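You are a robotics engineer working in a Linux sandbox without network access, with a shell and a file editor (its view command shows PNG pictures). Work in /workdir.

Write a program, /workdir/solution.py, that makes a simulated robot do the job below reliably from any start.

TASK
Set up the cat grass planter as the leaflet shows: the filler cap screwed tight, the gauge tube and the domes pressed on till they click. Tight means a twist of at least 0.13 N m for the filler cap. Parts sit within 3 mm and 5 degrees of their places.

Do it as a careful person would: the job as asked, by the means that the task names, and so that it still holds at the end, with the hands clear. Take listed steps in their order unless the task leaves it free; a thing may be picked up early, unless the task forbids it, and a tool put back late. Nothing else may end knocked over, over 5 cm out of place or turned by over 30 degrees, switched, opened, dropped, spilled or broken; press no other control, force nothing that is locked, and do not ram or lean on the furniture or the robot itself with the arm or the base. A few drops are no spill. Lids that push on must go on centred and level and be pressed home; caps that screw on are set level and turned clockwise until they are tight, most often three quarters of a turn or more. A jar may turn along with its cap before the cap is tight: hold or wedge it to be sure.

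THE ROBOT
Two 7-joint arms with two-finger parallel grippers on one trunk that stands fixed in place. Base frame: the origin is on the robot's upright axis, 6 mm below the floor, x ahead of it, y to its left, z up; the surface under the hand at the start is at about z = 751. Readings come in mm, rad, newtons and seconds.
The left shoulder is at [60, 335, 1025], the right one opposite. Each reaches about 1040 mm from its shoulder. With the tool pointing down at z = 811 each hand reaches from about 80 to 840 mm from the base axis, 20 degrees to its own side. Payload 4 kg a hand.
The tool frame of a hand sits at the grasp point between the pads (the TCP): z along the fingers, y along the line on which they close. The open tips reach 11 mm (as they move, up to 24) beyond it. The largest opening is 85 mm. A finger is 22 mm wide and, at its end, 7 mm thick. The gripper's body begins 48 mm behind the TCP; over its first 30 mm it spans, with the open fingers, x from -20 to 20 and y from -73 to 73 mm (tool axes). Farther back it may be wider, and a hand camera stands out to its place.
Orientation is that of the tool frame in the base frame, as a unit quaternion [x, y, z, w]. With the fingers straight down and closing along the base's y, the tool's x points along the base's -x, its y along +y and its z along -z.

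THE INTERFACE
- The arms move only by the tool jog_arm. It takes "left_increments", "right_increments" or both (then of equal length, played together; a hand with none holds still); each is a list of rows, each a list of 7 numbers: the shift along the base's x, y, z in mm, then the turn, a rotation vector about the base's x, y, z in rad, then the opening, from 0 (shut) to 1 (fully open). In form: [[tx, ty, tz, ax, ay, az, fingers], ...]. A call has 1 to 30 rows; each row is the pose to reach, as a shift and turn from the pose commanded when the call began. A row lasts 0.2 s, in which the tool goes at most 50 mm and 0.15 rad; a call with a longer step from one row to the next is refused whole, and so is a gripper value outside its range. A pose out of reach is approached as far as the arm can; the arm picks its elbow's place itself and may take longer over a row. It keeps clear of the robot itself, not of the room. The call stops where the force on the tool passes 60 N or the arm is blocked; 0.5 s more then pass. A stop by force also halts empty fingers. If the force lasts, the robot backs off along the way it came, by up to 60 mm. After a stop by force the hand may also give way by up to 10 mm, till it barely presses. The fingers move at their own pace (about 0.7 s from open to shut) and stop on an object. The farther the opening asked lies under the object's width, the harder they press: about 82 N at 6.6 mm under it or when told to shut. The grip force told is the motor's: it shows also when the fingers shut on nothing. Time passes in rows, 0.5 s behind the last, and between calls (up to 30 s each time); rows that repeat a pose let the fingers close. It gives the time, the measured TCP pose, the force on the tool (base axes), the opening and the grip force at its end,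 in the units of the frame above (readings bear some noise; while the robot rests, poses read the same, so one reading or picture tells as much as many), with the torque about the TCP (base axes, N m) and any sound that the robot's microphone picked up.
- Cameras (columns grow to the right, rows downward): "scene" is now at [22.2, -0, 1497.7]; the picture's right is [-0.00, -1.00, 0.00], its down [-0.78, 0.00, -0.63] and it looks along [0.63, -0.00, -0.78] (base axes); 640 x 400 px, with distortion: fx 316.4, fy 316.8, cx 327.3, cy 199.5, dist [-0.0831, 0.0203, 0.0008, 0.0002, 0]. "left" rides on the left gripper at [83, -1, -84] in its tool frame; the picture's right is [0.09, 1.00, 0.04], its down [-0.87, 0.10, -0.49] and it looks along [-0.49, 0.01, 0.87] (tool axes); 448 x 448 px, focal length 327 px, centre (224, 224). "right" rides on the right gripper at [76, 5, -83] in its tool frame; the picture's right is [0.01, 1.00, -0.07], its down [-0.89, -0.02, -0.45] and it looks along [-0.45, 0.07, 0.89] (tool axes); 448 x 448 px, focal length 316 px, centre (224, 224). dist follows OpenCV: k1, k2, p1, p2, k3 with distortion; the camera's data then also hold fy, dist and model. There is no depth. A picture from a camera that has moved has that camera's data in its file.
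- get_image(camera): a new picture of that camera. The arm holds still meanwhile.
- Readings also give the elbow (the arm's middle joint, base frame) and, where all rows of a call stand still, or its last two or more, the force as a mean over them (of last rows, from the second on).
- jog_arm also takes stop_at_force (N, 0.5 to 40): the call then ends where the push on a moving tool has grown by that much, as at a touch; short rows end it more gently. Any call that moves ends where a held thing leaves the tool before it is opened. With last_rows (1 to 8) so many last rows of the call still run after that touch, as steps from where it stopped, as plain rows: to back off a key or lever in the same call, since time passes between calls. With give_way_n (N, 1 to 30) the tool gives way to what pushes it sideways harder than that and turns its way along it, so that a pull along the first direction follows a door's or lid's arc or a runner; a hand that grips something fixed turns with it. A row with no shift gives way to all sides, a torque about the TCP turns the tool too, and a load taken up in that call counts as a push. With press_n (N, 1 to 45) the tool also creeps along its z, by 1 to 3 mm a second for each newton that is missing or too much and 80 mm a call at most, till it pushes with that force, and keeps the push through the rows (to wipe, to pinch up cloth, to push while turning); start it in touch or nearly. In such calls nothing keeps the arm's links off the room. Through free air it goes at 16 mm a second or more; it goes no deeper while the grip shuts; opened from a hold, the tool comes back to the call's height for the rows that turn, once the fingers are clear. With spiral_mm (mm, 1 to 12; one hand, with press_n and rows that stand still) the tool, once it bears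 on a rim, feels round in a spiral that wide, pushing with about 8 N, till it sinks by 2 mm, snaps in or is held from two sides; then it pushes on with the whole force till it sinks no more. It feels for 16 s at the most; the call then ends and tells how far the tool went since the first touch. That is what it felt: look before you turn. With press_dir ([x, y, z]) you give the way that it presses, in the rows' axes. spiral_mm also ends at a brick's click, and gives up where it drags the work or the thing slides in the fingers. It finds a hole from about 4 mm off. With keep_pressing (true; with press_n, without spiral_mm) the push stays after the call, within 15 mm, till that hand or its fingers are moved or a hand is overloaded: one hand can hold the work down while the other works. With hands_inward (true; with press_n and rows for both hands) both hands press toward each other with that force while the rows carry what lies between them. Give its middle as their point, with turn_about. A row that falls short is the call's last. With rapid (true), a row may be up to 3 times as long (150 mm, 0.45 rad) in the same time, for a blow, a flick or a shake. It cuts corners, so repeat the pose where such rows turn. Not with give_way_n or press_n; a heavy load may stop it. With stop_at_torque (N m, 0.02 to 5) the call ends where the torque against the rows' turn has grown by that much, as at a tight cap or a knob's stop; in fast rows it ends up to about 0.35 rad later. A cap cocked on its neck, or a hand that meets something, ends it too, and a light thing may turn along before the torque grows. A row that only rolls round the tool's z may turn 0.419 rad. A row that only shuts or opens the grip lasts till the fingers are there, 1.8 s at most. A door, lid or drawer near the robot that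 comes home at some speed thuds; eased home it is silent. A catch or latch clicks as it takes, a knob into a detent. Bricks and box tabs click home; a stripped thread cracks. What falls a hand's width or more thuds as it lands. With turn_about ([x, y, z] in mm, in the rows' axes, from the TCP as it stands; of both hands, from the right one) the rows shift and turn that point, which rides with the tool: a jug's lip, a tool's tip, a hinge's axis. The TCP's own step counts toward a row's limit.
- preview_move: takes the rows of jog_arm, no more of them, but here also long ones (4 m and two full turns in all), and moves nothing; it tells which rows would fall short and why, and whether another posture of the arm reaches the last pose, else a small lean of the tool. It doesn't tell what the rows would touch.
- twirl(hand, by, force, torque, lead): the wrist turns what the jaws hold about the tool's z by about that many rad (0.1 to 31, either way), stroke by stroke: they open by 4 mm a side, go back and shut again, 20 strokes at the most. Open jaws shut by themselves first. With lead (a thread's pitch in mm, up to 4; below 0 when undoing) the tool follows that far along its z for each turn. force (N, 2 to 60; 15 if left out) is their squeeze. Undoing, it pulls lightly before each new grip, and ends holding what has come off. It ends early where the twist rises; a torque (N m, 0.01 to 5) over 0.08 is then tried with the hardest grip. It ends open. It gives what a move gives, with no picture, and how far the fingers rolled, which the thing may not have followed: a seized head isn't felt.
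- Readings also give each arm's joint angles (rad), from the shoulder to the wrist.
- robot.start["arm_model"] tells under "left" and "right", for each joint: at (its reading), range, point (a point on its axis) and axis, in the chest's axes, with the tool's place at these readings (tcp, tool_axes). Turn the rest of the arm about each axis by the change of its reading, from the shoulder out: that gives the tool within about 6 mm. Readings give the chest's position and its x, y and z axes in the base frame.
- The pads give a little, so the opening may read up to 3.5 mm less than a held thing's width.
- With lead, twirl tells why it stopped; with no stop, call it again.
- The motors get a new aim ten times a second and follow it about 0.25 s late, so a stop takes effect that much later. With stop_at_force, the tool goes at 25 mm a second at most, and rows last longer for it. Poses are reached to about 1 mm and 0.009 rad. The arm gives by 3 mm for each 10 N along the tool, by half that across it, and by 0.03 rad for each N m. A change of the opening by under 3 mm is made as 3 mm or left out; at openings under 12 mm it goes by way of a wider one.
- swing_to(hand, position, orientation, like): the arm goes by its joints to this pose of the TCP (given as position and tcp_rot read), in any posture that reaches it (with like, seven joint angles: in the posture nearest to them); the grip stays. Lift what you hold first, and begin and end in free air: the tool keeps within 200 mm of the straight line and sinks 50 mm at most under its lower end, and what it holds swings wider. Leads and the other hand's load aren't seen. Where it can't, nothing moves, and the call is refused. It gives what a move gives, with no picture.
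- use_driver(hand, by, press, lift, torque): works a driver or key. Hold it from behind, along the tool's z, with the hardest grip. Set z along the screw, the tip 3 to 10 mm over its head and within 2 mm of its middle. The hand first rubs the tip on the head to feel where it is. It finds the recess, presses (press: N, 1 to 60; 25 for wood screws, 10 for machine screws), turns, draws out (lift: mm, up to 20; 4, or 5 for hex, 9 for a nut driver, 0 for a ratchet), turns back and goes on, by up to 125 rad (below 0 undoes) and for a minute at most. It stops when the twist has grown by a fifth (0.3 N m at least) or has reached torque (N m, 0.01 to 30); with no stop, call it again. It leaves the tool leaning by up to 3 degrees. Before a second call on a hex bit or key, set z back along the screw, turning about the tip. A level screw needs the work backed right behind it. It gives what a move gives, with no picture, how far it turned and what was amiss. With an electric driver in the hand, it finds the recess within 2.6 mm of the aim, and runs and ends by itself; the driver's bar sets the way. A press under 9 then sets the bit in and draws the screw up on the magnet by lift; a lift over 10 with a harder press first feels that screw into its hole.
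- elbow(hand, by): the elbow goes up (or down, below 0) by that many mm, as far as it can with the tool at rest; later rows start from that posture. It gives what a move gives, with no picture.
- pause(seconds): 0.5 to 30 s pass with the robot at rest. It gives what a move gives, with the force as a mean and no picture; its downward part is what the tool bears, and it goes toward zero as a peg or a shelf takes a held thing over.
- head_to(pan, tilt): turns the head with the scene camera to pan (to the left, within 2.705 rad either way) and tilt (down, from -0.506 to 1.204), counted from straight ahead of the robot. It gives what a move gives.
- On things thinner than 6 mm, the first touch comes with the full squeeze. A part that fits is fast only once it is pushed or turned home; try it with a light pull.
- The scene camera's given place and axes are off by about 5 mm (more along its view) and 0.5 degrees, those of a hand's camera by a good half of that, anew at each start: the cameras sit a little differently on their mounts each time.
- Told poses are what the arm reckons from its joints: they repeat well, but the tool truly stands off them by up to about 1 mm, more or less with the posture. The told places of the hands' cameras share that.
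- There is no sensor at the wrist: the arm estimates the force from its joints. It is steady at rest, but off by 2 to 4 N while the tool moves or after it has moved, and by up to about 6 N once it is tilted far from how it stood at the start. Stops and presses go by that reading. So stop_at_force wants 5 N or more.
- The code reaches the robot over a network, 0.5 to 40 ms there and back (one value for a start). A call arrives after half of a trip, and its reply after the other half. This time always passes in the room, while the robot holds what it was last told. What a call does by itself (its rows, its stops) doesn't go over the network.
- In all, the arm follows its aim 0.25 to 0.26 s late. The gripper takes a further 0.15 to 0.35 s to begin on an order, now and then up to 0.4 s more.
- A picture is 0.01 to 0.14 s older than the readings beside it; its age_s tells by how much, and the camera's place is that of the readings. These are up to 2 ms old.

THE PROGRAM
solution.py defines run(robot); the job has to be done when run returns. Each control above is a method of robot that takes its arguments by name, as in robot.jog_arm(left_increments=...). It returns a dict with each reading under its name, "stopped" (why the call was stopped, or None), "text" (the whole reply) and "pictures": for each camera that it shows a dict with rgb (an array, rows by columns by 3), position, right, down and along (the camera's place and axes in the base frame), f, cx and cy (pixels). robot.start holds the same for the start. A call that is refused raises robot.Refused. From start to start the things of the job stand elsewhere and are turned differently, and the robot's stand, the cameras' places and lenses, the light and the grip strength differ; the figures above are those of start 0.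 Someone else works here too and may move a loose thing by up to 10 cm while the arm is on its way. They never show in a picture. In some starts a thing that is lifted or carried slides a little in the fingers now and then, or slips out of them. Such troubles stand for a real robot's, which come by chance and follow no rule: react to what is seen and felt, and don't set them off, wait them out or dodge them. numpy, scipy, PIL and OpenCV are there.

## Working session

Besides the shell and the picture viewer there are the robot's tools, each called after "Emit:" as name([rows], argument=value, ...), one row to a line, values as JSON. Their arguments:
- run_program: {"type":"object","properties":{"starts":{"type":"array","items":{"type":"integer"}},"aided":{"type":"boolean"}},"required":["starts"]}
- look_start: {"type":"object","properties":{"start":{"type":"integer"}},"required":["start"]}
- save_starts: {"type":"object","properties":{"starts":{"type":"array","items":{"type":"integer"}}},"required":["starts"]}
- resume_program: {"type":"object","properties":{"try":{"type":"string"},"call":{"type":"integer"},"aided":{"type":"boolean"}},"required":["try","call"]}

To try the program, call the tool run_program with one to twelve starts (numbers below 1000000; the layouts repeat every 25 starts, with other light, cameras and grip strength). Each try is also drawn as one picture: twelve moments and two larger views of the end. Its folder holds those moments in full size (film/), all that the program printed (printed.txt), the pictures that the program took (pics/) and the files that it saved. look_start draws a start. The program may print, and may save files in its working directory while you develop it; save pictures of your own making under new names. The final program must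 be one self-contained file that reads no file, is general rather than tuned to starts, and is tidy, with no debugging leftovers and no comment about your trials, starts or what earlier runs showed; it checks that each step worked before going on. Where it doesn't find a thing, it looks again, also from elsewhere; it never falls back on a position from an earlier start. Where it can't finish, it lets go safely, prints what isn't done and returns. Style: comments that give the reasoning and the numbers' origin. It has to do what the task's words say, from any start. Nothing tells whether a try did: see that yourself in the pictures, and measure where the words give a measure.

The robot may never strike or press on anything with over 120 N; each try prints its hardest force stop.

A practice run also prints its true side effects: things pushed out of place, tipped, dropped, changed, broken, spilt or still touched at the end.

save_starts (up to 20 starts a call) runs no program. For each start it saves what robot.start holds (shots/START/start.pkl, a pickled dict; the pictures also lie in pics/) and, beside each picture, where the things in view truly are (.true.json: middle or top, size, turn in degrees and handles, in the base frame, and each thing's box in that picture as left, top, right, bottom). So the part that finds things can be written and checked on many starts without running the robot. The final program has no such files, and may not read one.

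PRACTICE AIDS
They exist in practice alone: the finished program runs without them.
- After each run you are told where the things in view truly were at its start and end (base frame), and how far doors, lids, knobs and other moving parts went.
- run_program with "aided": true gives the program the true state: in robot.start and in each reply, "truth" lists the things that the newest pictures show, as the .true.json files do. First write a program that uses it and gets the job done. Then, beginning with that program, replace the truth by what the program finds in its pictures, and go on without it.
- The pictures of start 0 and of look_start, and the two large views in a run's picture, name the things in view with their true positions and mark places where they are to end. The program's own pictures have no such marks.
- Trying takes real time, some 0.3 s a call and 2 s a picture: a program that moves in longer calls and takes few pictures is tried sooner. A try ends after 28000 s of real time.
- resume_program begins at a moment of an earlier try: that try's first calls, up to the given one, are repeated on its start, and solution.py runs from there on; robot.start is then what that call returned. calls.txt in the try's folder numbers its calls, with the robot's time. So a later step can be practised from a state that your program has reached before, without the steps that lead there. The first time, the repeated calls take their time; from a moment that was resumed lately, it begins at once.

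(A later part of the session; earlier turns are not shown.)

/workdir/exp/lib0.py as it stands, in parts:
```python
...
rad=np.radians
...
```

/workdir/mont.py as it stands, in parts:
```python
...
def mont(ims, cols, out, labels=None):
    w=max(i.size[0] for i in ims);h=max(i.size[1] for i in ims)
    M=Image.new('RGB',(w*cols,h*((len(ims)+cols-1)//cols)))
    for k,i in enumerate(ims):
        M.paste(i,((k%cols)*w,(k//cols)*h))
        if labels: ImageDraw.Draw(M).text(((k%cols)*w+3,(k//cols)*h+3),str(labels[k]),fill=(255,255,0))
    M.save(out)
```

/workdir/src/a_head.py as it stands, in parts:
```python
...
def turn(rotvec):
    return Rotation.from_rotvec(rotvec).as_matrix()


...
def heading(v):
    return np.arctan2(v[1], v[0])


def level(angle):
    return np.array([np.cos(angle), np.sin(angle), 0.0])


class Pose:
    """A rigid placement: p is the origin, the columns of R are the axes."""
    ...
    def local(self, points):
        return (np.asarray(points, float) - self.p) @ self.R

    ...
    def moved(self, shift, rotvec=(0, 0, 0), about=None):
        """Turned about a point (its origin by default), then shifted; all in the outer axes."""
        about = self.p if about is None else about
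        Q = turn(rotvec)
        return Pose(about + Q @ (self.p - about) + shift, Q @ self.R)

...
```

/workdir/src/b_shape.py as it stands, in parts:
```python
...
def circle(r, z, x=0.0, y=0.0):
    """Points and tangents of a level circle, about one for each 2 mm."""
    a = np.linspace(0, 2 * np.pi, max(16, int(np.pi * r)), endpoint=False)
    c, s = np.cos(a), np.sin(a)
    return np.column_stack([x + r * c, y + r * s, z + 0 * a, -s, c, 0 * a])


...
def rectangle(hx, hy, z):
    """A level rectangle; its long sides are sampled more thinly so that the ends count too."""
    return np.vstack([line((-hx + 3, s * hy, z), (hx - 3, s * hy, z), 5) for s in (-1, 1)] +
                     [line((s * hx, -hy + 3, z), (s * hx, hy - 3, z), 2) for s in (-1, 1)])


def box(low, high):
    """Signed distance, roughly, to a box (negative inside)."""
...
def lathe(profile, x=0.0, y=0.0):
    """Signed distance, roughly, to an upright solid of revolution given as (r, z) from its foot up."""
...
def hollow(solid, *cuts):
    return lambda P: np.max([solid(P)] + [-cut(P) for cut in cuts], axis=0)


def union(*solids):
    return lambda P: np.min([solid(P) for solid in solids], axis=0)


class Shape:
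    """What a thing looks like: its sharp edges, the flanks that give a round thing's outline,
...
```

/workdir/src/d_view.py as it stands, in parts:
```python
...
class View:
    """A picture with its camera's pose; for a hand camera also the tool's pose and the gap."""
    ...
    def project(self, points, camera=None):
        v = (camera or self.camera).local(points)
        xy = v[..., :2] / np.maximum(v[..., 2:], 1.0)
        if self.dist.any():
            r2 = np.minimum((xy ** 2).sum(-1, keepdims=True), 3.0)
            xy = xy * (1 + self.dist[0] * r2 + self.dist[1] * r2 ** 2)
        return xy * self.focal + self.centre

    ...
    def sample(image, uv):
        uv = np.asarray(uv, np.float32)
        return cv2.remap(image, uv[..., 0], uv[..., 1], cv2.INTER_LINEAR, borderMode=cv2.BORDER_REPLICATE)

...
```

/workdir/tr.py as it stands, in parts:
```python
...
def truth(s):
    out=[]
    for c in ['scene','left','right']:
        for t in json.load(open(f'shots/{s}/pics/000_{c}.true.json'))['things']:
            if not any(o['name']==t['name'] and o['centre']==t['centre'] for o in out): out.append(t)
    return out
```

```bash
cd /workdir && cat dev.py t2.py tr.py mont.py vu.py; cat exp/lib0.py exp/lib1.py; ls runs shots/0 shots/0/pics
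```

```text
import glob,pickle
exec(''.join(open(f).read() for f in sorted(glob.glob('/workdir/src/*.py'))))
from mont import *
np.set_printoptions(suppress=True,precision=2,linewidth=200)
def mkview(d,mount=None):
    h=d['cam']
    if h=='scene': return View(d)
    return View(d,mount,Pose(d[h+'_p'],Rotation.from_quat(d[h+'_q']).as_matrix()),d[h+'_gap'])
def draw(v,items,s=2,half=None,out=None,mask=False):
    im=cv2.resize(v.raw.clip(0,255).astype(np.uint8),None,fx=s,fy=s,interpolation=cv2.INTER_CUBIC)
    if mask:
        cs,_=cv2.findContours(cv2.resize(v.finger_mask(),None,fx=s,fy=s),cv2.RETR_LIST,cv2.CHAIN_APPROX_NONE); cv2.drawContours(im,cs,-1,(255,0,255),1)
    c=None
    for sh,po in items:
        _,uv,_=v.outline(sh,po)
        for u in uv: cv2.circle(im,tuple(np.round(((u+.5)*s-.5)*16).astype(int)),12,(0,255,255),-1,cv2.LINE_AA,4)
        if c is None and len(uv): c=(uv.min(0)+uv.max(0))/2*s
    im=Image.fromarray(im)
    if half and c is not None: im=im.crop((int(c[0]-half*s),int(c[1]-half*s),int(c[0]+half*s),int(c[1]+half*s)))
    if out: im=im.resize((out,out),Image.LANCZOS)
    return im
from dev import *
L=pickle.load(open('runs/006_start0/log.pkl','rb'))
tb=union(box((-155,-50,0),(155,50,4)),hollow(box((-145,-27,0),(145,27,62)),box((-141,-23,4),(141,23,70))))
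db=union(hollow(box((-145,-27,6),(145,27,18)),*[lathe([(18.5,0),(18.5,30)],x) for x in(-62,0,62)]),lathe([(11,18),(11,27)],-118),lathe([(10,18),(10,26)],113))
def rectS(b,hx,hy,z): return (Shape(b,[rectangle(hx,hy,z)]),'r',np.array([hx,hy,z],float))
def circS(b,x,r,z): return (Shape(b,[circle(r,z,x)]),'c',np.array([x,r,z],float))
G={'rim_o':(0,rectS(tb,145,27,62)),'rim_i':(0,rectS(tb,141,23,62)),'flange':(0,rectS(tb,155,50,4)),'sock_o':(0,circS(tb,113,15,30)),'sock_i':(0,circS(tb,113,11,30)),
 'deck':(1,rectS(db,145,27,18)),'h0':(1,circS(db,-62,18.5,18)),'h1':(1,circS(db,0,18.5,18)),'h2':(1,circS(db,62,18.5,18)),'fn_o':(1,circS(db,-118,12,30)),'fn_i':(1,circS(db,-118,8,30)),'gn_o':(1,circS(db,113,10.5,28)),'gn_i':(1,circS(db,113,7.5,28))}
import sys
for hand in ['left','right']:
    V=[(d['tag'],mkview(d)) for d in L if d['cam']==hand and d['tag'][:2] in('tr','de')]
    base=[Pose([660,32,759],turn(UP*rad(-92))),Pose([534,10,759],turn(UP*rad(-88)))]
    def model(x):
        m=Pose(x[:3],turn(x[3:6])); P=[base[k].moved(x[6+4*k:9+4*k],UP*x[9+4*k]) for k in(0,1)]
        out=[];Q=[]
        for j,(n,(k,(sh,t,g))) in enumerate(G.items()):
            e=x[14+3*j:17+3*j]
            if t=='r': S=Pose([0,0,e[2]],np.diag([1+e[0]/g[0],1+e[1]/g[1],1]))
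            else: s=1+e[1]/g[1]; S=Pose([g[0]*(1-s)+e[0],0,e[2]],np.diag([s,s,1]))
            Q.append((k,sh,P[k]*S))
        for tag,v in V:
            c=v.told*m
            out+=[(v,c,sh,po) for k,sh,po in Q if k==0 or tag[:2]=='de' or tag=='trM']
        return out
    sp=[3]*3+[.006]*3+[3,3,3,.02]*2+[1.5]*(3*len(G)); sp[16]=.01; sp[14+15+2]=.01; sp[14+9+2]=sp[14+12+2]=8
    x,q=fit(model,sp,(8,5,4,3,2.5,2,2))
    print(hand,len(V),'mount',x[:3],np.degrees(x[3:6]),'poses',x[6:14],np.mean(q))
    for j,(n,(k,(sh,t,g))) in enumerate(G.items()): print('  ',n,g+x[14+3*j:17+3*j])
    if hand=='left':
        M=model(x)
        mont([draw(v,[(sh,po) for w,c,sh,po in M if w is v],mask=True) for t,v in [V[i] for i in (6,8,9,14)]],2,'pics/a.png')
import json,glob,numpy as np
def truth(s):
    out=[]
    for c in ['scene','left','right']:
        for t in json.load(open(f'shots/{s}/pics/000_{c}.true.json'))['things']:
            if not any(o['name']==t['name'] and o['centre']==t['centre'] for o in out): out.append(t)
    return out
import sys
from PIL import Image, ImageDraw
def mont(ims, cols, out, labels=None):
    w=max(i.size[0] for i in ims);h=max(i.size[1] for i in ims)
    M=Image.new('RGB',(w*cols,h*((len(ims)+cols-1)//cols)))
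    for k,i in enumerate(ims):
        M.paste(i,((k%cols)*w,(k//cols)*h))
        if labels: ImageDraw.Draw(M).text(((k%cols)*w+3,(k//cols)*h+3),str(labels[k]),fill=(255,255,0))
    M.save(out)
import pickle,numpy as np,cv2
from mont import *
def proj(d,X):
    v=np.asarray(X,float)-d['position']; z=v@d['along']
    return np.stack([d['cx']+d['f']*(v@d['right'])/z,d['cy']+d['f']*(v@d['down'])/z],-1)
def crop(d,X,half,out=360):
    u,v=proj(d,X); r=half*d['f']/((np.asarray(X)-d['position'])@d['along'])
    return Image.fromarray(d['rgb']).crop((int(u-r),int(v-r),int(u+r),int(v+r))).resize((out,out),Image.BICUBIC)
def rect(d,O,ex,ey,xr,yr,s=6,grid=10):
    xs=np.arange(xr[0],xr[1],1/s); ys=np.arange(yr[1],yr[0],-1/s)
    X=np.asarray(O)+xs[None,:,None]*np.asarray(ex)+ys[:,None,None]*np.asarray(ey)
    uv=proj(d,X).astype(np.float32)
    im=cv2.remap(d['rgb'],uv[...,0]-.5,uv[...,1]-.5,cv2.INTER_CUBIC); ov=im.copy()
    for x in range(int(np.ceil(xr[0]/grid))*grid,xr[1],grid):
        u=int((x-xr[0])*s); cv2.line(ov,(u,0),(u,len(ys)),(0,255,255),1); cv2.putText(im,str(x),(u+1,10),0,.35,(255,255,255),1)
    for y in range(int(np.ceil(yr[0]/grid))*grid,yr[1],grid):
        v=int((yr[1]-y)*s); cv2.line(ov,(0,v),(len(xs),v),(0,255,255),1); cv2.putText(im,str(y),(0,v-1),0,.35,(255,255,255),1)
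    return Image.fromarray(cv2.addWeighted(im,.75,ov,.25,0))
import numpy as np, pickle
from scipy.spatial.transform import Rotation as Rot
np.set_printoptions(suppress=True,precision=2,linewidth=200)
rad=np.radians
def frame(yaw,tilt):
    return Rot.from_euler('ZY',[yaw,-tilt]).as_matrix()@np.diag([1.,-1,-1])
LOG=[]
class Hand:
    def __init__(s,robot,name):
        s.robot,s.name=robot,name; s.r=robot.start
        m=robot.start.get('arm_model')
        s.p=s.pos.copy(); s.R=s.rot.copy(); s.grip=s.r[name+'_finger_gap']/85.2 if s.r[name+'_finger_gap']<84 else 1
        s.tilt=np.arctan2(s.R[2,0],-s.R[2,2]); s.yaw=np.arctan2(s.R[0,1],-s.R[1,1])
        if abs(s.yaw)>3.1:
            j=s.r[name+'_joint angles'][6]; s.yaw=np.pi*np.sign(j)*(-1 if name=='left' else 1)
    pos=property(lambda s:np.array(s.r[s.name+'_position']))
    rot=property(lambda s:Rot.from_quat(s.r[s.name+'_tcp_rot']).as_matrix())
    gap=property(lambda s:s.r[s.name+'_finger_gap'])
    force=property(lambda s:np.array(s.r[s.name+'_contact_force']))
    def jog(s,rows,**k):
        s.r=s.robot.jog_arm(**{s.name+'_increments':[[float(x) for x in r] for r in rows]},**k); return s.r
    def go(s,p=None,yaw=None,tilt=None,grip=None,step=45,still=1,**k):
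        p=s.p if p is None else np.array(p,float); yaw=s.yaw if yaw is None else yaw; tilt=s.tilt if tilt is None else tilt
        if grip is not None: s.grip=grip
        N=int(max(np.linalg.norm(p-s.p)/step,np.hypot(yaw-s.yaw,tilt-s.tilt)/0.135))+1
        P=[(s.p+(p-s.p)*t,frame(s.yaw+(yaw-s.yaw)*t,s.tilt+(tilt-s.tilt)*t)) for t in np.arange(1,N+1)/N]
        P+=[P[-1]]*still
        s.yaw,s.tilt=yaw,tilt
        for i in range(0,len(P),20):
            C=P[i:i+20]
            s.jog([[*(q-s.p),*Rot.from_matrix(R@s.R.T).as_rotvec(),s.grip] for q,R in C],**k)
            s.p,s.R=C[-1]
            if s.r['stopped'] or np.linalg.norm(s.pos-s.p)>4:
                print('  !!',s.name,'short',s.p,s.pos,s.r['stopped'],s.r['text'][:300].split('clock')[0]); s.p,s.R=s.pos,s.rot
                s.tilt=np.arctan2(s.R[2,0],-s.R[2,2]); y=np.arctan2(s.R[0,1],-s.R[1,1]); s.yaw+=(y-s.yaw+np.pi)%(2*np.pi)-np.pi
                return False
        return True
    def err(s): return s.pos-s.p, np.degrees(Rot.from_matrix(s.rot@s.R.T).as_rotvec())
    def pic(s,tag='',cam=None):
        cam=cam or s.name
        r=s.robot.get_image(camera=cam); d=dict(r['pictures'][cam]); d.update(tag=tag,cam=cam,truth=r.get('truth'))
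        if not LOG: print(r.keys(),r['text'])
        r=s.r
        for h in('left','right'):
            d[h+'_p']=np.array(r[h+'_position']); d[h+'_q']=r[h+'_tcp_rot']; d[h+'_gap']=r[h+'_finger_gap']; d[h+'_j']=r[h+'_joint angles']
        LOG.append(d); return d
    def look(s,X,yaw,tilt,dist,tag=''):
        R=frame(rad(yaw),rad(tilt)); a=rad(18)
        cam=np.array([79,0,-84.]); d=np.array([-np.sin(a),0,np.cos(a)])
        p=np.array(X)-R@(cam+d*dist)
        s.go(p,rad(yaw),rad(tilt)); print(tag,yaw,tilt,p,*s.err(),np.array(s.r[s.name+'_joint angles'])); return s.pic(tag)
def dump(n='log.pkl'): pickle.dump(LOG,open(n,'wb'))
def tip(gap): return np.sqrt(57.15 ** 2 - (gap / 2 - 5) ** 2) - 32.1
def extra(r): return [l for l in r['text'].split('\n') if not l.startswith(('left','right','chest','head','clock'))]
def rep(H,tag): print(tag,'pos',H.pos,'err',H.err()[0],'F',H.force,'T',np.array(H.r[H.name+'_torque']),'gap',H.gap,H.r[H.name+'_gripper_force'],H.r['stopped'],extra(H.r))
def tru(H,name):
    r=H.robot.get_image(camera=H.name)
    print('   truth',[(t['centre'],t['yaw'],t['tilt']) for t in r.get('truth',[]) if name in t['name']])
def tcp(G,yaw,tilt,w): return np.array(G,float)-frame(rad(yaw),rad(tilt))[:,2]*(tip(w)-6)
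def fine(H,p):
    H.go(p,still=2)
    for k in range(2):
        e=H.pos-p
        if np.abs(e).max()<0.25: break
        H.go(H.p-e,still=1)
def pick(H,G,w,yaw,tilt,under=2.5,op=16):
    p=tcp(G,yaw,tilt,w)
    H.go([*H.p[:2],max(H.p[2],930)]); H.go([p[0],p[1],930],rad(yaw),rad(tilt),grip=min(1,(w+op)/85))
    H.go(p+[0,0,12],step=25); fine(H,p)
    H.go(grip=(w-under)/85,still=3); rep(H,'grip')
    H.go([p[0],p[1],960],step=30); H.pic('held')
def down(H,dz,f=8,tag='down',**k):
    n=int(np.ceil(dz/4)); H.jog([[0,0,-dz*(i+1)/n,0,0,0,H.grip] for i in range(n)],stop_at_force=f,**k); rep(H,tag)
    if H.r['stopped']: H.p=H.pos
    else: H.p=H.p-[0,0,dz]
def over(H,G,w,yaw,tilt,dz):
    p=tcp(G,yaw,tilt,w); H.go([p[0],p[1],960],rad(yaw),rad(tilt)); fine(H,p+[0,0,dz]); H.pic('over'); print('want',p); return p
def leave(H,w,op=12):
    H.go(grip=(w+op)/85,still=3); rep(H,'open'); H.go(H.p+[0,0,70],step=20)
a=rad(-92); ex=np.array([np.cos(a),np.sin(a),0])
def T(x,z): return np.array([659.7,31.8,759.2])+x*ex+[0,0,z]
runs:
002_start1
004_start0
005_start0
006_start0
007_start0
008_start0
009_start0
010_start0
011_start0
012_start0

shots/0:
pics
start.pkl

shots/0/pics:
000_left.json
000_left.png
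000_left.true.json
000_right.json
000_right.png
000_right.true.json
000_scene.json
000_scene.png
000_scene.true.json
```

View /workdir/start0/pics/000_scene.png

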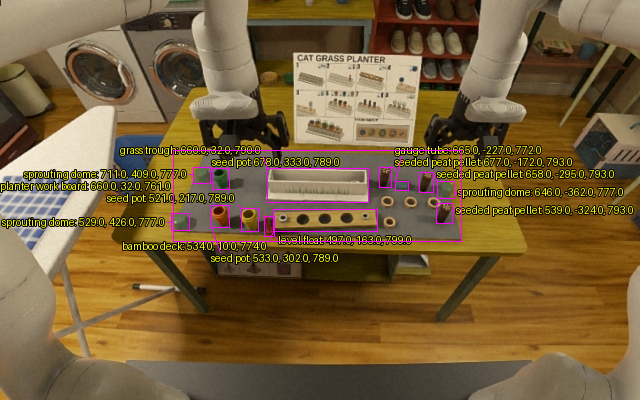

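```bash
cd /workdir && cat shots/0/pics/000_scene.true.json | head -c 3000; python3 -c "
import pickle
s=pickle.load(open('shots/0/start.pkl','rb'))
print(s.keys()); print(s['arm_model']); print(s['pictures']['scene'].keys())
"
```

```text
{"time_s": 0.0, "things": [{"name": "level float", "centre": [497.0, 163.0, 799.0], "size": [20.0, 20.0, 80.0], "yaw": 62.0, "tilt": 0, "foot_top_z": [759.0, 839.0], "box": [264, 216, 274, 236]}, {"name": "bamboo deck", "centre": [534.0, 10.0, 774.0], "size": [290.0, 54.0, 30.0], "yaw": -88.0, "tilt": 0, "foot_top_z": [759.0, 789.0], "box": [273, 209, 377, 231]}, {"name": "seed pot", "centre": [521.0, 217.0, 789.0], "size": [44.0, 44.0, 59.0], "yaw": 97.0, "tilt": 0, "foot_top_z": [759.0, 818.0], "box": [241, 208, 258, 231]}, {"name": "seeded peat pellet", "centre": [677.0, -172.0, 793.0], "size": [28.0, 28.0, 67.0], "yaw": -107.0, "tilt": 0, "foot_top_z": [759.0, 826.0], "box": [379, 167, 391, 187]}, {"name": "seed pot", "centre": [678.0, 333.0, 789.0], "size": [44.0, 44.0, 59.0], "yaw": -117.0, "tilt": 0, "foot_top_z": [759.0, 818.0], "box": [212, 168, 229, 189]}, {"name": "seeded peat pellet", "centre": [658.0, -295.0, 793.0], "size": [28.0, 28.0, 67.0], "yaw": -20.0, "tilt": 0, "foot_top_z": [759.0, 826.0], "box": [419, 172, 433, 192]}, {"name": "seed pot", "centre": [533.0, 302.0, 789.0], "size": [44.0, 44.0, 59.0], "yaw": -82.0, "tilt": 0, "foot_top_z": [759.0, 818.0], "box": [211, 205, 229, 227]}, {"name": "seeded peat pellet", "centre": [539.0, -324.0, 793.0], "size": [28.0, 28.0, 67.0], "yaw": -22.0, "tilt": 0, "foot_top_z": [759.0, 826.0], "box": [436, 203, 452, 223]}, {"name": "filler cap", "centre": [575.0, 328.0, 768.0], "size": [32.0, 32.0, 18.0], "yaw": -110.0, "tilt": 0, "foot_top_z": [759.0, 777.0]}, {"name": "gauge tube",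 "centre": [665.0, -227.0, 772.0], "size": [26.0, 26.0, 37.0], "yaw": 173.0, "tilt": 90, "foot_top_z": [755.0, 790.0], "box": [395, 181, 408, 190]}, {"name": "sprouting dome", "centre": [711.0, 409.0, 777.0], "size": [44.0, 44.0, 35.0], "yaw": 106.0, "tilt": 0, "foot_top_z": [759.0, 794.0], "box": [193, 167, 210, 183]}, {"name": "sprouting dome", "centre": [529.0, 426.0, 777.0], "size": [44.0, 44.0, 35.0], "yaw": -38.0, "tilt": 0, "foot_top_z": [759.0, 794.0], "box": [171, 213, 189, 230]}, {"name": "sprouting dome", "centre": [646.0, -362.0, 777.0], "size": [44.0, 44.0, 35.0], "yaw": 150.0, "tilt": 0, "foot_top_z": [759.0, 794.0], "box": [437, 181, 454, 198]}, {"name": "grass trough", "centre": [660.0, 32.0, 790.0], "size": [310.0, 100.0, 62.0], "yaw": -92.0, "tilt": 0, "foot_top_z": [759.0, 821.0], "box": [267, 168, 368, 202]}, {"name": "planter work board", "centre": [660.0, 32.0, 761.0], "size": [820.0, 340.0, 20.0], "yaw": -92.0, "tilt": 0, "foot_top_z": [751.0, 771.0], "box": [173, 150, 461, 241]}]}dict_keys(['stopped', 'text', 'clock', 'left_position', 'left_tcp_rot', 'left_contact_force', 'left_torque', 'left_finger_gap', 'left_gripper_force', 'left_joint angles', 'left_elbow', 'right_position', 'right_tcp_rot', 'right_contact_force', 'right_torque', 'right_finger_gap', 'right_gripper_force', 'right_joint angles', 'right_elbow', 'chest position', 'chest axes', 'head pan, tilt', 'pictures', 'arm_model'])
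{'left': {'at': [0.07243, 0.30927, -0.55816, 1.34844, 0.16127, 1.52908, 2.52636], 'range': [[-3.05433, 3.05433], [-2.19911, 2.19911], [-3.05433, 3.05433], [0.03491, 2.53073], [-3.05433, 3.05433], [-2.04204, 2.04204], [-3.05433, 3.05433]], 'point': [[60.0, 330.0, -128.4], [60.4, 335.4, 0.0], [124.7, 337.1, 200.4], [185.0, 327.3, 401.8], [351.4, 201.8, 394.2], [437.7, 140.6, 389.7], [437.5, 140.3, 222.3]], 'axis': [[0.0, 0.0, -1.0], [0.0724, 0.9974, 0.0], [0.3036, -0.022, 0.9526], [0.5646, 0.8095, -0.1612], [0.8156, -0.5771, -0.0417], [0.5776, 0.8163, -0.0008], [-0.0004, -0.0007, -1.0]], 'slides': [False, False, False, False, False, False, False], 'tcp': [437.4, 140.2, 80.2], 'tool_axes': [[-1.0, 0.0005, 0.0004], [0.0005, 1.0, -0.0007], [-0.0004, -0.0007, -1.0]]}, 'right': {'at': [-0.57352, 0.52622, -1.23046, 1.43257, 0.49445, 1.5228, 2.50804], 'range': [[-3.05433, 3.05433], [-2.19911, 2.19911], [-3.05433, 3.05433], [0.03491, 2.53073], [-3.05433, 3.05433], [-2.04204, 2.04204], [-3.05433, 3.05433]], 'point': [[60.0, -330.0, -128.4], [57.1, -334.5, 0.0], [142.4, -397.2, 181.9], [227.9, -449.9, 366.9], [392.5, -322.0, 360.1], [477.6, -259.2, 355.2], [477.7, -259.0, 187.7]], 'axis': [[0.0, 0.0, 1.0], [0.5426, 0.84, 0.0], [-0.4218, 0.2725, -0.8648], [-0.5036, 0.7227, 0.4734], [-0.8049, -0.5916, 0.0468], [-0.5923, 0.8057, -0.0007], [-0.0014, -0.0002, 1.0]], 'slides': [False, False, False, False, False, False, False], 'tcp': [477.9, -259.0, 45.7], 'tool_axes': [[-1.0, -0.0003, -0.0014], [-0.0003, 1.0, 0.0002], [0.0014, 0.0002, -1.0]]}}
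dict_keys(['position', 'right', 'down', 'along', 'f', 'cx', 'cy', 'fy', 'dist', 'model', 'age_s', 'rgb'])
```

```bash
cd /workdir && cat > t3.py <<'EOF'
from dev import *
L=pickle.load(open('runs/006_start0/log.pkl','rb'))
print([(i,d['cam'][0],d['tag']) for i,d in enumerate(L)])
L7=pickle.load(open('runs/007_start0/log.pkl','rb'))
print([(i,d['cam'][0],d['tag']) for i,d in enumerate(L7)])
for n in '008','009','010','011':
    L8=pickle.load(open(f'runs/{n}_start0/log.pkl','rb'))
    print(n,[(i,d['cam'][0],d['tag']) for i,d in enumerate(L8)])
from tr import truth
import collections
R=collections.defaultdict(list)
for s in range(40):
    T=truth(s); t=[o for o in T if 'trough' in o['name']]
    if not t: continue
    P=Pose(t[0]['centre'],turn(UP*rad(t[0]['yaw'])))
    for o in T: R[o['name']].append(P.local(o['centre']))
for k,v in R.items(): print(k,np.min(v,0),np.max(v,0))
EOF
python3 t3.py
```

```text
[(0, 's', 'scene'), (1, 'l', 'trL'), (2, 'l', 'trL'), (3, 'l', 'trL'), (4, 'l', 'trL'), (5, 'l', 'trM'), (6, 'l', 'trM'), (7, 'l', 'trM'), (8, 'l', 'trM'), (9, 'l', 'trR'), (10, 'l', 'deckL'), (11, 'l', 'deckL'), (12, 'l', 'deckL'), (13, 'l', 'deckL'), (14, 'l', 'deckM'), (15, 'l', 'deckM'), (16, 'l', 'deckM'), (17, 'l', 'deckM'), (18, 'l', 'deckR'), (19, 'l', 'deckR'), (20, 'l', 'deckR'), (21, 'l', 'deckR'), (22, 'l', 'float'), (23, 'l', 'float'), (24, 'l', 'float'), (25, 'l', 'float'), (26, 'l', 'pot'), (27, 'l', 'pot'), (28, 'l', 'pot'), (29, 'l', 'pot'), (30, 'l', 'cap'), (31, 'l', 'cap'), (32, 'l', 'cap'), (33, 'l', 'cap'), (34, 'l', 'dome'), (35, 'l', 'dome'), (36, 'l', 'dome'), (37, 'l', 'dome'), (38, 'r', 'trR'), (39, 'r', 'trR'), (40, 'r', 'trR'), (41, 'r', 'trR'), (42, 'r', 'trR'), (43, 'r', 'tube'), (44, 'r', 'tube'), (45, 'r', 'tube'), (46, 'r', 'tube'), (47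, 'r', 'tube'), (48, 'r', 'pellet'), (49, 'r', 'pellet'), (50, 'r', 'pellet'), (51, 'r', 'pellet'), (52, 'r', 'pellet'), (53, 'r', 'dome'), (54, 'r', 'dome'), (55, 'r', 'dome'), (56, 'r', 'dome'), (57, 'r', 'dome'), (58, 'r', 'trM'), (59, 'r', 'trM'), (60, 'r', 'trM')]
[(0, 'l', 'pre'), (1, 'l', 'held'), (2, 'l', 'float_own'), (3, 'r', 'float'), (4, 'r', 'float'), (5, 'l', 'pre'), (6, 'l', 'held'), (7, 'l', 'pot_own'), (8, 'r', 'pot'), (9, 'r', 'pot'), (10, 'l', 'pre'), (11, 'l', 'held'), (12, 'l', 'cap_own'), (13, 'r', 'cap'), (14, 'r', 'cap'), (15, 'l', 'pre'), (16, 'l', 'held'), (17, 'l', 'dome_own'), (18, 'r', 'dome'), (19, 'r', 'dome'), (20, 'l', 'pre'), (21, 'l', 'held'), (22, 'l', 'deck_own'), (23, 'r', 'deck'), (24, 'r', 'deck'), (25, 'r', 'deck')]
008 [(0, 'l', 'held'), (1, 'l', 'over'), (2, 'l', 'held'), (3, 'l', 'over'), (4, 'l', 'held'), (5, 'l', 'over')]
009 [(0, 'r', 'tube'), (1, 'r', 'tube'), (2, 'r', 'tube'), (3, 'r', 'tube'), (4, 'r', 'tube'), (5, 'r', 'held'), (6, 'r', 'pellet_own'), (7, 'l', 'pellet'), (8, 'l', 'pellet')]
010 [(0, 'r', 'held'), (1, 'r', 'held'), (2, 'r', 'flipped'), (3, 'r', 'held'), (4, 'r', 'over'), (5, 'l', 'held'), (6, 'l', 'over'), (7, 'l', 'held'), (8, 'l', 'over'), (9, 'l', 'held'), (10, 'l', 'over'), (11, 'r', 'held'), (12, 'r', 'over'), (13, 'r', 'held'), (14, 'r', 'over'), (15, 'r', 'held'), (16, 'r', 'over'), (17, 'r', 'held'), (18, 'r', 'over'), (19, 'l', 'held'), (20, 'l', 'over'), (21, 'l', 'held'), (22, 'l', 'over')]
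011 [(0, 'l', 'held'), (1, 'l', 'over'), (2, 'l', 'held'), (3, 'l', 'over')]
level float [-125.23 -168.78    9.  ] [314.19  44.48   9.  ]
bamboo deck [ -38.73 -158.48  -16.  ] [  27.   -108.75  -16.  ]
seed pot [-408.23 -165.57   -2.  ] [407.89  50.54  -1.  ]
seeded peat pellet [-380.49 -171.32   -6.  ] [428.38  48.81   3.  ]
filler cap [-401.06 -163.67  -22.  ] [-202.47   47.04  -22.  ]
gauge tube [ 258.67 -169.29  -26.  ] [508.47  47.55 -12.  ]
sprouting dome [-425.6  -195.84  -22.  ] [431.24  53.7  -13.  ]
grass trough [0. 0. 0.] [0. 0. 0.]
planter work board [  0.   0. -29.] [  0.   0. -29.]
```

```bash
cd /workdir && cp src/c_parts.py /tmp/fing.py && cat > src/c_parts.py <<'EOF'


# Sizes in mm, measured on the planter's parts in calibrated pictures. Each frame has its origin
# at the middle of the underside and z up. In the trough and the deck, x runs toward the gauge.
HOLES, FILLER, GAUGE = (-62.0, 0.0, 62.0), -117.0, 114.0
BOARD_HALF, BOARD_THICK = (410.0, 170.0), 8.0

BOARD = Shape(box((-410, -170, -BOARD_THICK), (410, 170, 0)), [rectangle(*BOARD_HALF, 0)[::4]])
TROUGH = Shape(
    union(box((-155, -50, 0), (155, 50, 6)),
          hollow(box((-145, -27, 0), (145, 27, 62)), box((-141, -23, 8), (141, 23, 99))),
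          hollow(lathe([(15, 0), (15, 30)], GAUGE), lathe([(10.7, 8), (10.7, 99)], GAUGE))),
    [rectangle(145, 27, 62), rectangle(141, 23, 62), rectangle(155, 50, 6)[::2],
     circle(15, 30, GAUGE), circle(10.7, 30, GAUGE)])
RING = Shape(lathe([(18, 0), (18, 12)]), [circle(18, 12), circle(18, 0), circle(12, 12)], shade=0.5)
SHAPES = {
    "deck": Shape(
        union(hollow(box((-145, -27, 6), (145, 27, 18.4)), *[lathe([(18.5, -9), (18.5, 30)], x) for x in HOLES]),
              lathe([(11.5, 18), (11.5, 29.5)], FILLER), lathe([(10, 18), (10, 27)], GAUGE)),
        [rectangle(145, 27, 18.4), circle(11.5, 29.5, FILLER), circle(7.5, 29.5, FILLER),
         circle(10, 27, GAUGE), circle(7, 27, GAUGE)] + [circle(18.5, 18.4, x) for x in HOLES], shade=0.7),
    "float": turned([(10, 0), (10, 20), (6, 20), (6, 80)]),
    "cap": turned([(15.8, 0), (15.8, 18)]),
    "tube": turned([(13, 0), (13, 36), (11.5, 37)], sharp=(0, 1)),
    "pot": turned([(15.5, 0), (17.7, 40), (22, 40), (22, 53), (19, 53), (19, 59)], sharp=(0, 2, 3, 5)),
    "pellet": turned([(11, 0), (13.4, 38), (13.4, 66)], sharp=(0, 2), shade=0.7),
    "dome": turned([(22, 0), (22, 32), (19, 35)], sharp=(0, 1)),
}


EOF
cat /tmp/fing.py >> src/c_parts.py
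cat >> src/b_shape.py <<'EOF'


def turned(profile, sharp=None, shade=0.25):
    """A round part from its (r, z) profile; sharp lists the corners that show as edges."""
    corners = profile if sharp is None else [profile[i] for i in sharp]
    flanks = [(a, b) for a, b in zip(profile, profile[1:]) if b[1] - a[1] > 4]
    shape = Shape(lathe(profile), [circle(r, z) for r, z in corners], flanks, shade)
    shape.profile = np.array(profile, float)
    return shape
EOF
cat > t4.py <<'EOF'
from dev import *
from tr import truth
def find_trough(view,z):
    step=5.0
    xs,ys=np.arange(300,1100,step),np.arange(-650,650,step)
    G=np.stack([*np.meshgrid(xs,ys,indexing='ij'),np.full((len(xs),len(ys)),z+40)],-1)
    white=np.log(view.sample(view.rgb,view.project(G)).min(-1)+10)
    k=np.arange(-44,45)*step
    K=np.stack(np.meshgrid(k,k,indexing='ij'),-1)
    yaws=rad(np.arange(-180,0,5.0))
    out=[]
    for a in yaws:
        u,v=np.abs(K@level(a)[:2]),np.abs(K@level(a+np.pi/2)[:2])
        inner=(u<140)&(v<30)
        sides=[(u<140)&(v>60)&(v<80)&(s*(K@level(a+np.pi/2)[:2])>0) for s in(-1,1)]+[(u>165)&(u<185)&(v<40)&(s*(K@level(a)[:2])>0) for s in(-1,1)]
        m=[cv2.filter2D(white,-1,(q/q.sum()).astype(np.float32)) for q in [inner]+sides]
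        out.append(m[0]-np.max(m[1:],0))
    out=np.array(out)
    pk=np.argwhere(out==ndimage.maximum_filter(out,(99,21,21)))
    pk=sorted(pk,key=lambda i:-out[tuple(i)])[:3]
    res=[]
    for a,i,j in pk:
        P=Pose([xs[i],ys[j],z],turn(UP*yaws[a]))
        def model(x):
            Q=P.moved(x[:3],UP*x[3]); return [(view,view.told,TROUGH,Q),(view,view.told,BOARD,Q)]
        x,q=fit(model,[15,15,6,.1],(8,6,4,2.5,2))
        res.append((out[a,i,j],q,P.moved(x[:3],UP*x[3]),x))
    return res
import time
for s in range(40):
    S=pickle.load(open(f'shots/{s}/start.pkl','rb'))
    v=View(S['pictures']['scene']); t=[o for o in truth(s) if 'trough' in o['name']]
    t0=time.time(); r=find_trough(v,754)
    print(s,[(round(float(a),2),np.round(q,2)) for a,q,_,_ in r],r[0][2].p+[0,0,31]-t[0]['centre'] if t else None,round(np.degrees(heading(r[0][2].R[:,0]))-t[0]['yaw'],1) if t else None,r[0][3],round(time.time()-t0,1))
EOF
python3 t4.py
```

```text
0 [(0.61, array([0.34, 0.23])), (0.53, array([0.38, 0.27])), (0.53, array([0.34, 0.18]))] [-19.94 337.72  -1.75] 271.6 [  0.06 -10.28   3.25  -0.09] 0.6
1 [(0.5, array([0.11, 0.21])), (0.39, array([0.37, 0.18])), (0.34, array([0.24, 0.18]))] [-399.15 -649.74   -1.84] -77.5 [1.85 3.26 4.16 0.03] 0.6
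2 [(0.44, array([0.43, 0.22])), (0.36, array([0.37, 0.28])), (0.34, array([0.24, 0.17]))] [-14.02 106.45   8.76] -90.0 [ 2.98 -1.55  3.76  0.02] 0.6
3 [(0.48, array([0.3 , 0.16])), (0.43, array([0.36, 0.24])), (0.41, array([0.41, 0.32]))] [ 332.64 -495.23   -4.77] 46.7 [ 0.64  5.77  1.23 -0.09] 0.6
4 [(0.42, array([0.19, 0.17])), (0.39, array([0.34, 0.17])), (0.32, array([0.37, 0.19]))] [ -82.06 -308.13  -11.09] 55.7 [-2.06  5.87 -2.09 -0.02] 0.6
5 [(0.46, array([0.25, 0.26])), (0.4, array([0.21, 0.27])), (0.39, array([0.19, 0.21]))] [-56.96 151.95  -2.34] -77.5 [-0.96 -2.05 -0.34  0.01] 0.6
6 [(0.43, array([0.26, 0.26])), (0.39, array([0.26, 0.24])), (0.39, array([0.31, 0.21]))] [339.38 154.26  -3.39] 81.7 [9.38 5.26 3.61 0.05] 0.6
7 [(0.49, array([0.33, 0.22])), (0.44, array([0.15, 0.19])), (0.43, array([0.17, 0.28]))] [166.93 415.58   2.84] -23.8 [  1.93 -27.42  -6.16  -0.05] 0.6
8 [(0.49, array([0.23, 0.18])), (0.45, array([0.23, 0.28])), (0.39, array([0.18, 0.18]))] [ 28.9  248.21   1.84] 6.9 [ 15.9  -11.79  -7.16  -0.05] 0.6
9 [(0.51, array([0.23, 0.27])), (0.47, array([0.35, 0.24])), (0.4, array([0.29, 0.19]))] [ 314.18 -776.78    1.07] 264.6 [-8.82  0.22 -1.93 -0.01] 0.6
10 [(0.44, array([0.26, 0.21])), (0.41, array([0.31, 0.29])), (0.35, array([0.3, 0.2]))] [ -2.44 107.54   7.23] -46.5 [-4.44 -8.46 -2.77 -0.01] 0.6
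11 [(0.35, array([0.42, 0.23])), (0.33, array([0.2 , 0.18])), (0.32, array([0.38, 0.35]))] [ 226.69 -631.74   -3.07] 4.4 [ 0.69 29.26 -1.07 -0.05] 0.6
12 [(0.57, array([0.2 , 0.21])), (0.52, array([0.24, 0.13])), (0.49, array([0.29, 0.26]))] [-234.62  252.93    3.49] -20.5 [-7.62 -2.07  0.49 -0.03] 0.6
13 [(0.49, array([0.34, 0.29])), (0.44, array([0.19, 0.21])), (0.39, array([0.33, 0.23]))] [ 232.75 -689.2    -7.11] 9.8 [-0.25 10.8  -3.11  0.03] 0.6
14 [(0.57, array([0.36, 0.2 ])), (0.46, array([0.3 , 0.27])), (0.45, array([0.28, 0.21]))] [ 273.83 -613.39    8.12] 1.4 [3.83 2.61 0.12 0.01] 0.6
15 [(0.53, array([0.28, 0.21])), (0.44, array([0.37, 0.27])), (0.39, array([0.34, 0.23]))] [ 287.78 -663.83   -5.76] 14.7 [ 5.78  8.17 -1.76 -0.01] 0.5
16 [(0.55, array([0.32, 0.17])), (0.55, array([0.3 , 0.18])), (0.49, array([0.36, 0.27]))] [ 369.82 -772.22   -5.8 ] -33.2 [-2.18  0.78 -2.8   0.05] 0.5
17 [(0.47, array([0.31, 0.26])), (0.46, array([0.24, 0.25])), (0.46, array([0.3 , 0.22]))] [-74.27 250.66   2.68] -85.8 [-9.27  3.66 -1.32 -0.03] 0.5
18 [(0.48, array([0.22, 0.18])), (0.41, array([0.23, 0.16])), (0.4, array([0.2 , 0.18]))] [142.06 703.66  -6.85] 282.3 [ -1.94 -12.34   0.15  -0.01] 0.5
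19 [(0.45, array([0.38, 0.26])), (0.39, array([0.35, 0.28])), (0.37, array([0.2 , 0.26]))] [ 393.33 -727.31   -6.49] -26.9 [ 7.33 16.69 -0.49  0.02] 0.5
20 [(0.56, array([0.28, 0.32])), (0.56, array([0.24, 0.24])), (0.51, array([0.46, 0.3 ]))] None None [ 9.25 -1.86  5.86 -0.03] 0.5
21 [(0.54, array([0.35, 0.28])), (0.52, array([0.25, 0.23])), (0.52, array([0.3 , 0.19]))] [ 453.57 -653.16  -11.3 ] -29.9 [ 8.57  2.84 -3.3   0.  ] 0.5
22 [(0.49, array([0.29, 0.24])), (0.44, array([0.33, 0.23])), (0.43, array([0.37, 0.26]))] [ 306.7  -537.91    8.  ] -58.1 [-2.3  -3.91 -0.   -0.  ] 0.5
23 [(0.53, array([0.38, 0.26])), (0.48, array([0.4 , 0.36])), (0.48, array([0.35, 0.18]))] [430.79 -61.33   3.63] 1.5 [-3.21  8.67 -0.37 -0.01] 0.5
24 [(0.44, array([0.25, 0.24])), (0.43, array([0.3 , 0.27])), (0.28, array([0.23, 0.17]))] [ 261.74 -478.12    3.89] -64.7 [ 3.74  5.88 -0.11  0.08] 0.5
25 [(0.47, array([0.37, 0.21])), (0.42, array([0.39, 0.15])), (0.4, array([0.28, 0.25]))] [327.05 253.26  -8.48] -46.2 [-12.95 -14.74  -3.48   0.03] 0.5
26 [(0.53, array([0.1 , 0.15])), (0.35, array([0.33, 0.18])), (0.34, array([0.27, 0.17]))] [-395.07 -655.99   -5.47] 281.0 [ 5.93 -2.99  0.53 -0.  ] 0.6
27 [(0.45, array([0.18, 0.12])), (0.44, array([0.25, 0.23])), (0.39, array([0.29, 0.23]))] [132.23 156.14   5.22] -60.4 [-0.77 -1.86  0.22  0.01] 0.6
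28 [(0.67, array([0.23, 0.19])), (0.56, array([0.28, 0.23])), (0.56, array([0.18, 0.28]))] [ -98.76 -519.23   -7.93] 57.7 [-5.76  1.77 -1.93  0.01] 0.6
29 [(0.54, array([0.35, 0.18])), (0.41, array([0.24, 0.17])), (0.41, array([0.15, 0.19]))] [290.72 477.25  -7.85] 3.4 [  0.72 -23.75   1.15   0.02] 0.6
30 [(0.55, array([0.26, 0.15])), (0.4, array([0.24, 0.2 ])), (0.37, array([0.3 , 0.22]))] [ 294.72 -704.35   -3.13] 49.4 [ 0.72 -8.35 -1.13 -0.05] 0.6
31 [(0.44, array([0.23, 0.16])), (0.42, array([0.17, 0.2 ])), (0.36, array([0.12, 0.23]))] [381.77 179.67  -8.49] 78.6 [ 1.77  0.67 -1.49 -0.01] 0.6
32 [(0.59, array([0.37, 0.2 ])), (0.49, array([0.21, 0.3 ])), (0.47, array([0.4 , 0.17]))] [ 212.84 -657.18   10.88] -6.7 [ 2.84  4.82  1.88 -0.01] 0.6
33 [(0.39, array([0.34, 0.2 ])), (0.34, array([0.35, 0.2 ])), (0.32, array([0.25, 0.29]))] [ 374.95 -472.83   10.18] 52.7 [11.95  2.17  1.18 -0.04] 0.6
34 [(0.75, array([0.19, 0.24])), (0.67, array([0.28, 0.22])), (0.46, array([0.29, 0.19]))] [ 325.28 -772.58    4.07] 67.2 [ 2.28 -0.58  1.07  0.04] 0.6
35 [(0.47, array([0.38, 0.17])), (0.45, array([0.18, 0.23])), (0.38, array([0.29, 0.26]))] [ 265.91 -702.59   12.99] 15.8 [8.91 6.41 2.99 0.03] 0.6
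36 [(0.45, array([0.51, 0.3 ])), (0.41, array([0.31, 0.22])), (0.37, array([0.31, 0.3 ]))] [-57.3   -3.87  -5.91] 3.5 [  6.7  -13.87  -3.91  -0.08] 0.6
37 [(0.41, array([0.17, 0.14])), (0.37, array([0.37, 0.31])), (0.3, array([0.29, 0.27]))] [ -45.46 -487.93    3.49] 255.3 [-3.46 -2.93  0.49 -0.01] 0.6
38 [(0.78, array([0.25, 0.19])), (0.53, array([0.32, 0.22])), (0.49, array([0.13, 0.2 ]))] [ 385.84 -753.19   -2.63] 52.6 [ 2.84  6.81  1.37 -0.01] 0.6
39 [(0.49, array([0.32, 0.27])), (0.44, array([0.35, 0.18])), (0.37, array([0.31, 0.27]))] [-41.56 137.96   3.93] -59.2 [-11.56 -11.04  -4.07  -0.  ] 0.5
```

```bash
cd /workdir && cat > t5.py <<'EOF'
from dev import *
ims=[]
for s in [0,3,9,14,20,28,34,38]:
    S=pickle.load(open(f'shots/{s}/start.pkl','rb'))
    v=View(S['pictures']['scene'])
    xs,ys=np.arange(1000,400,-2.5),np.arange(750,-650,-2.5)
    G=np.stack([*np.meshgrid(xs,ys,indexing='ij'),np.full((len(xs),len(ys)),754+62)],-1)
    ims.append(Image.fromarray(v.sample(S['pictures']['scene']['rgb'],v.project(G))))
mont(ims,2,'pics/a.png')
EOF
python3 t5.py
```

```text
(no output)
```

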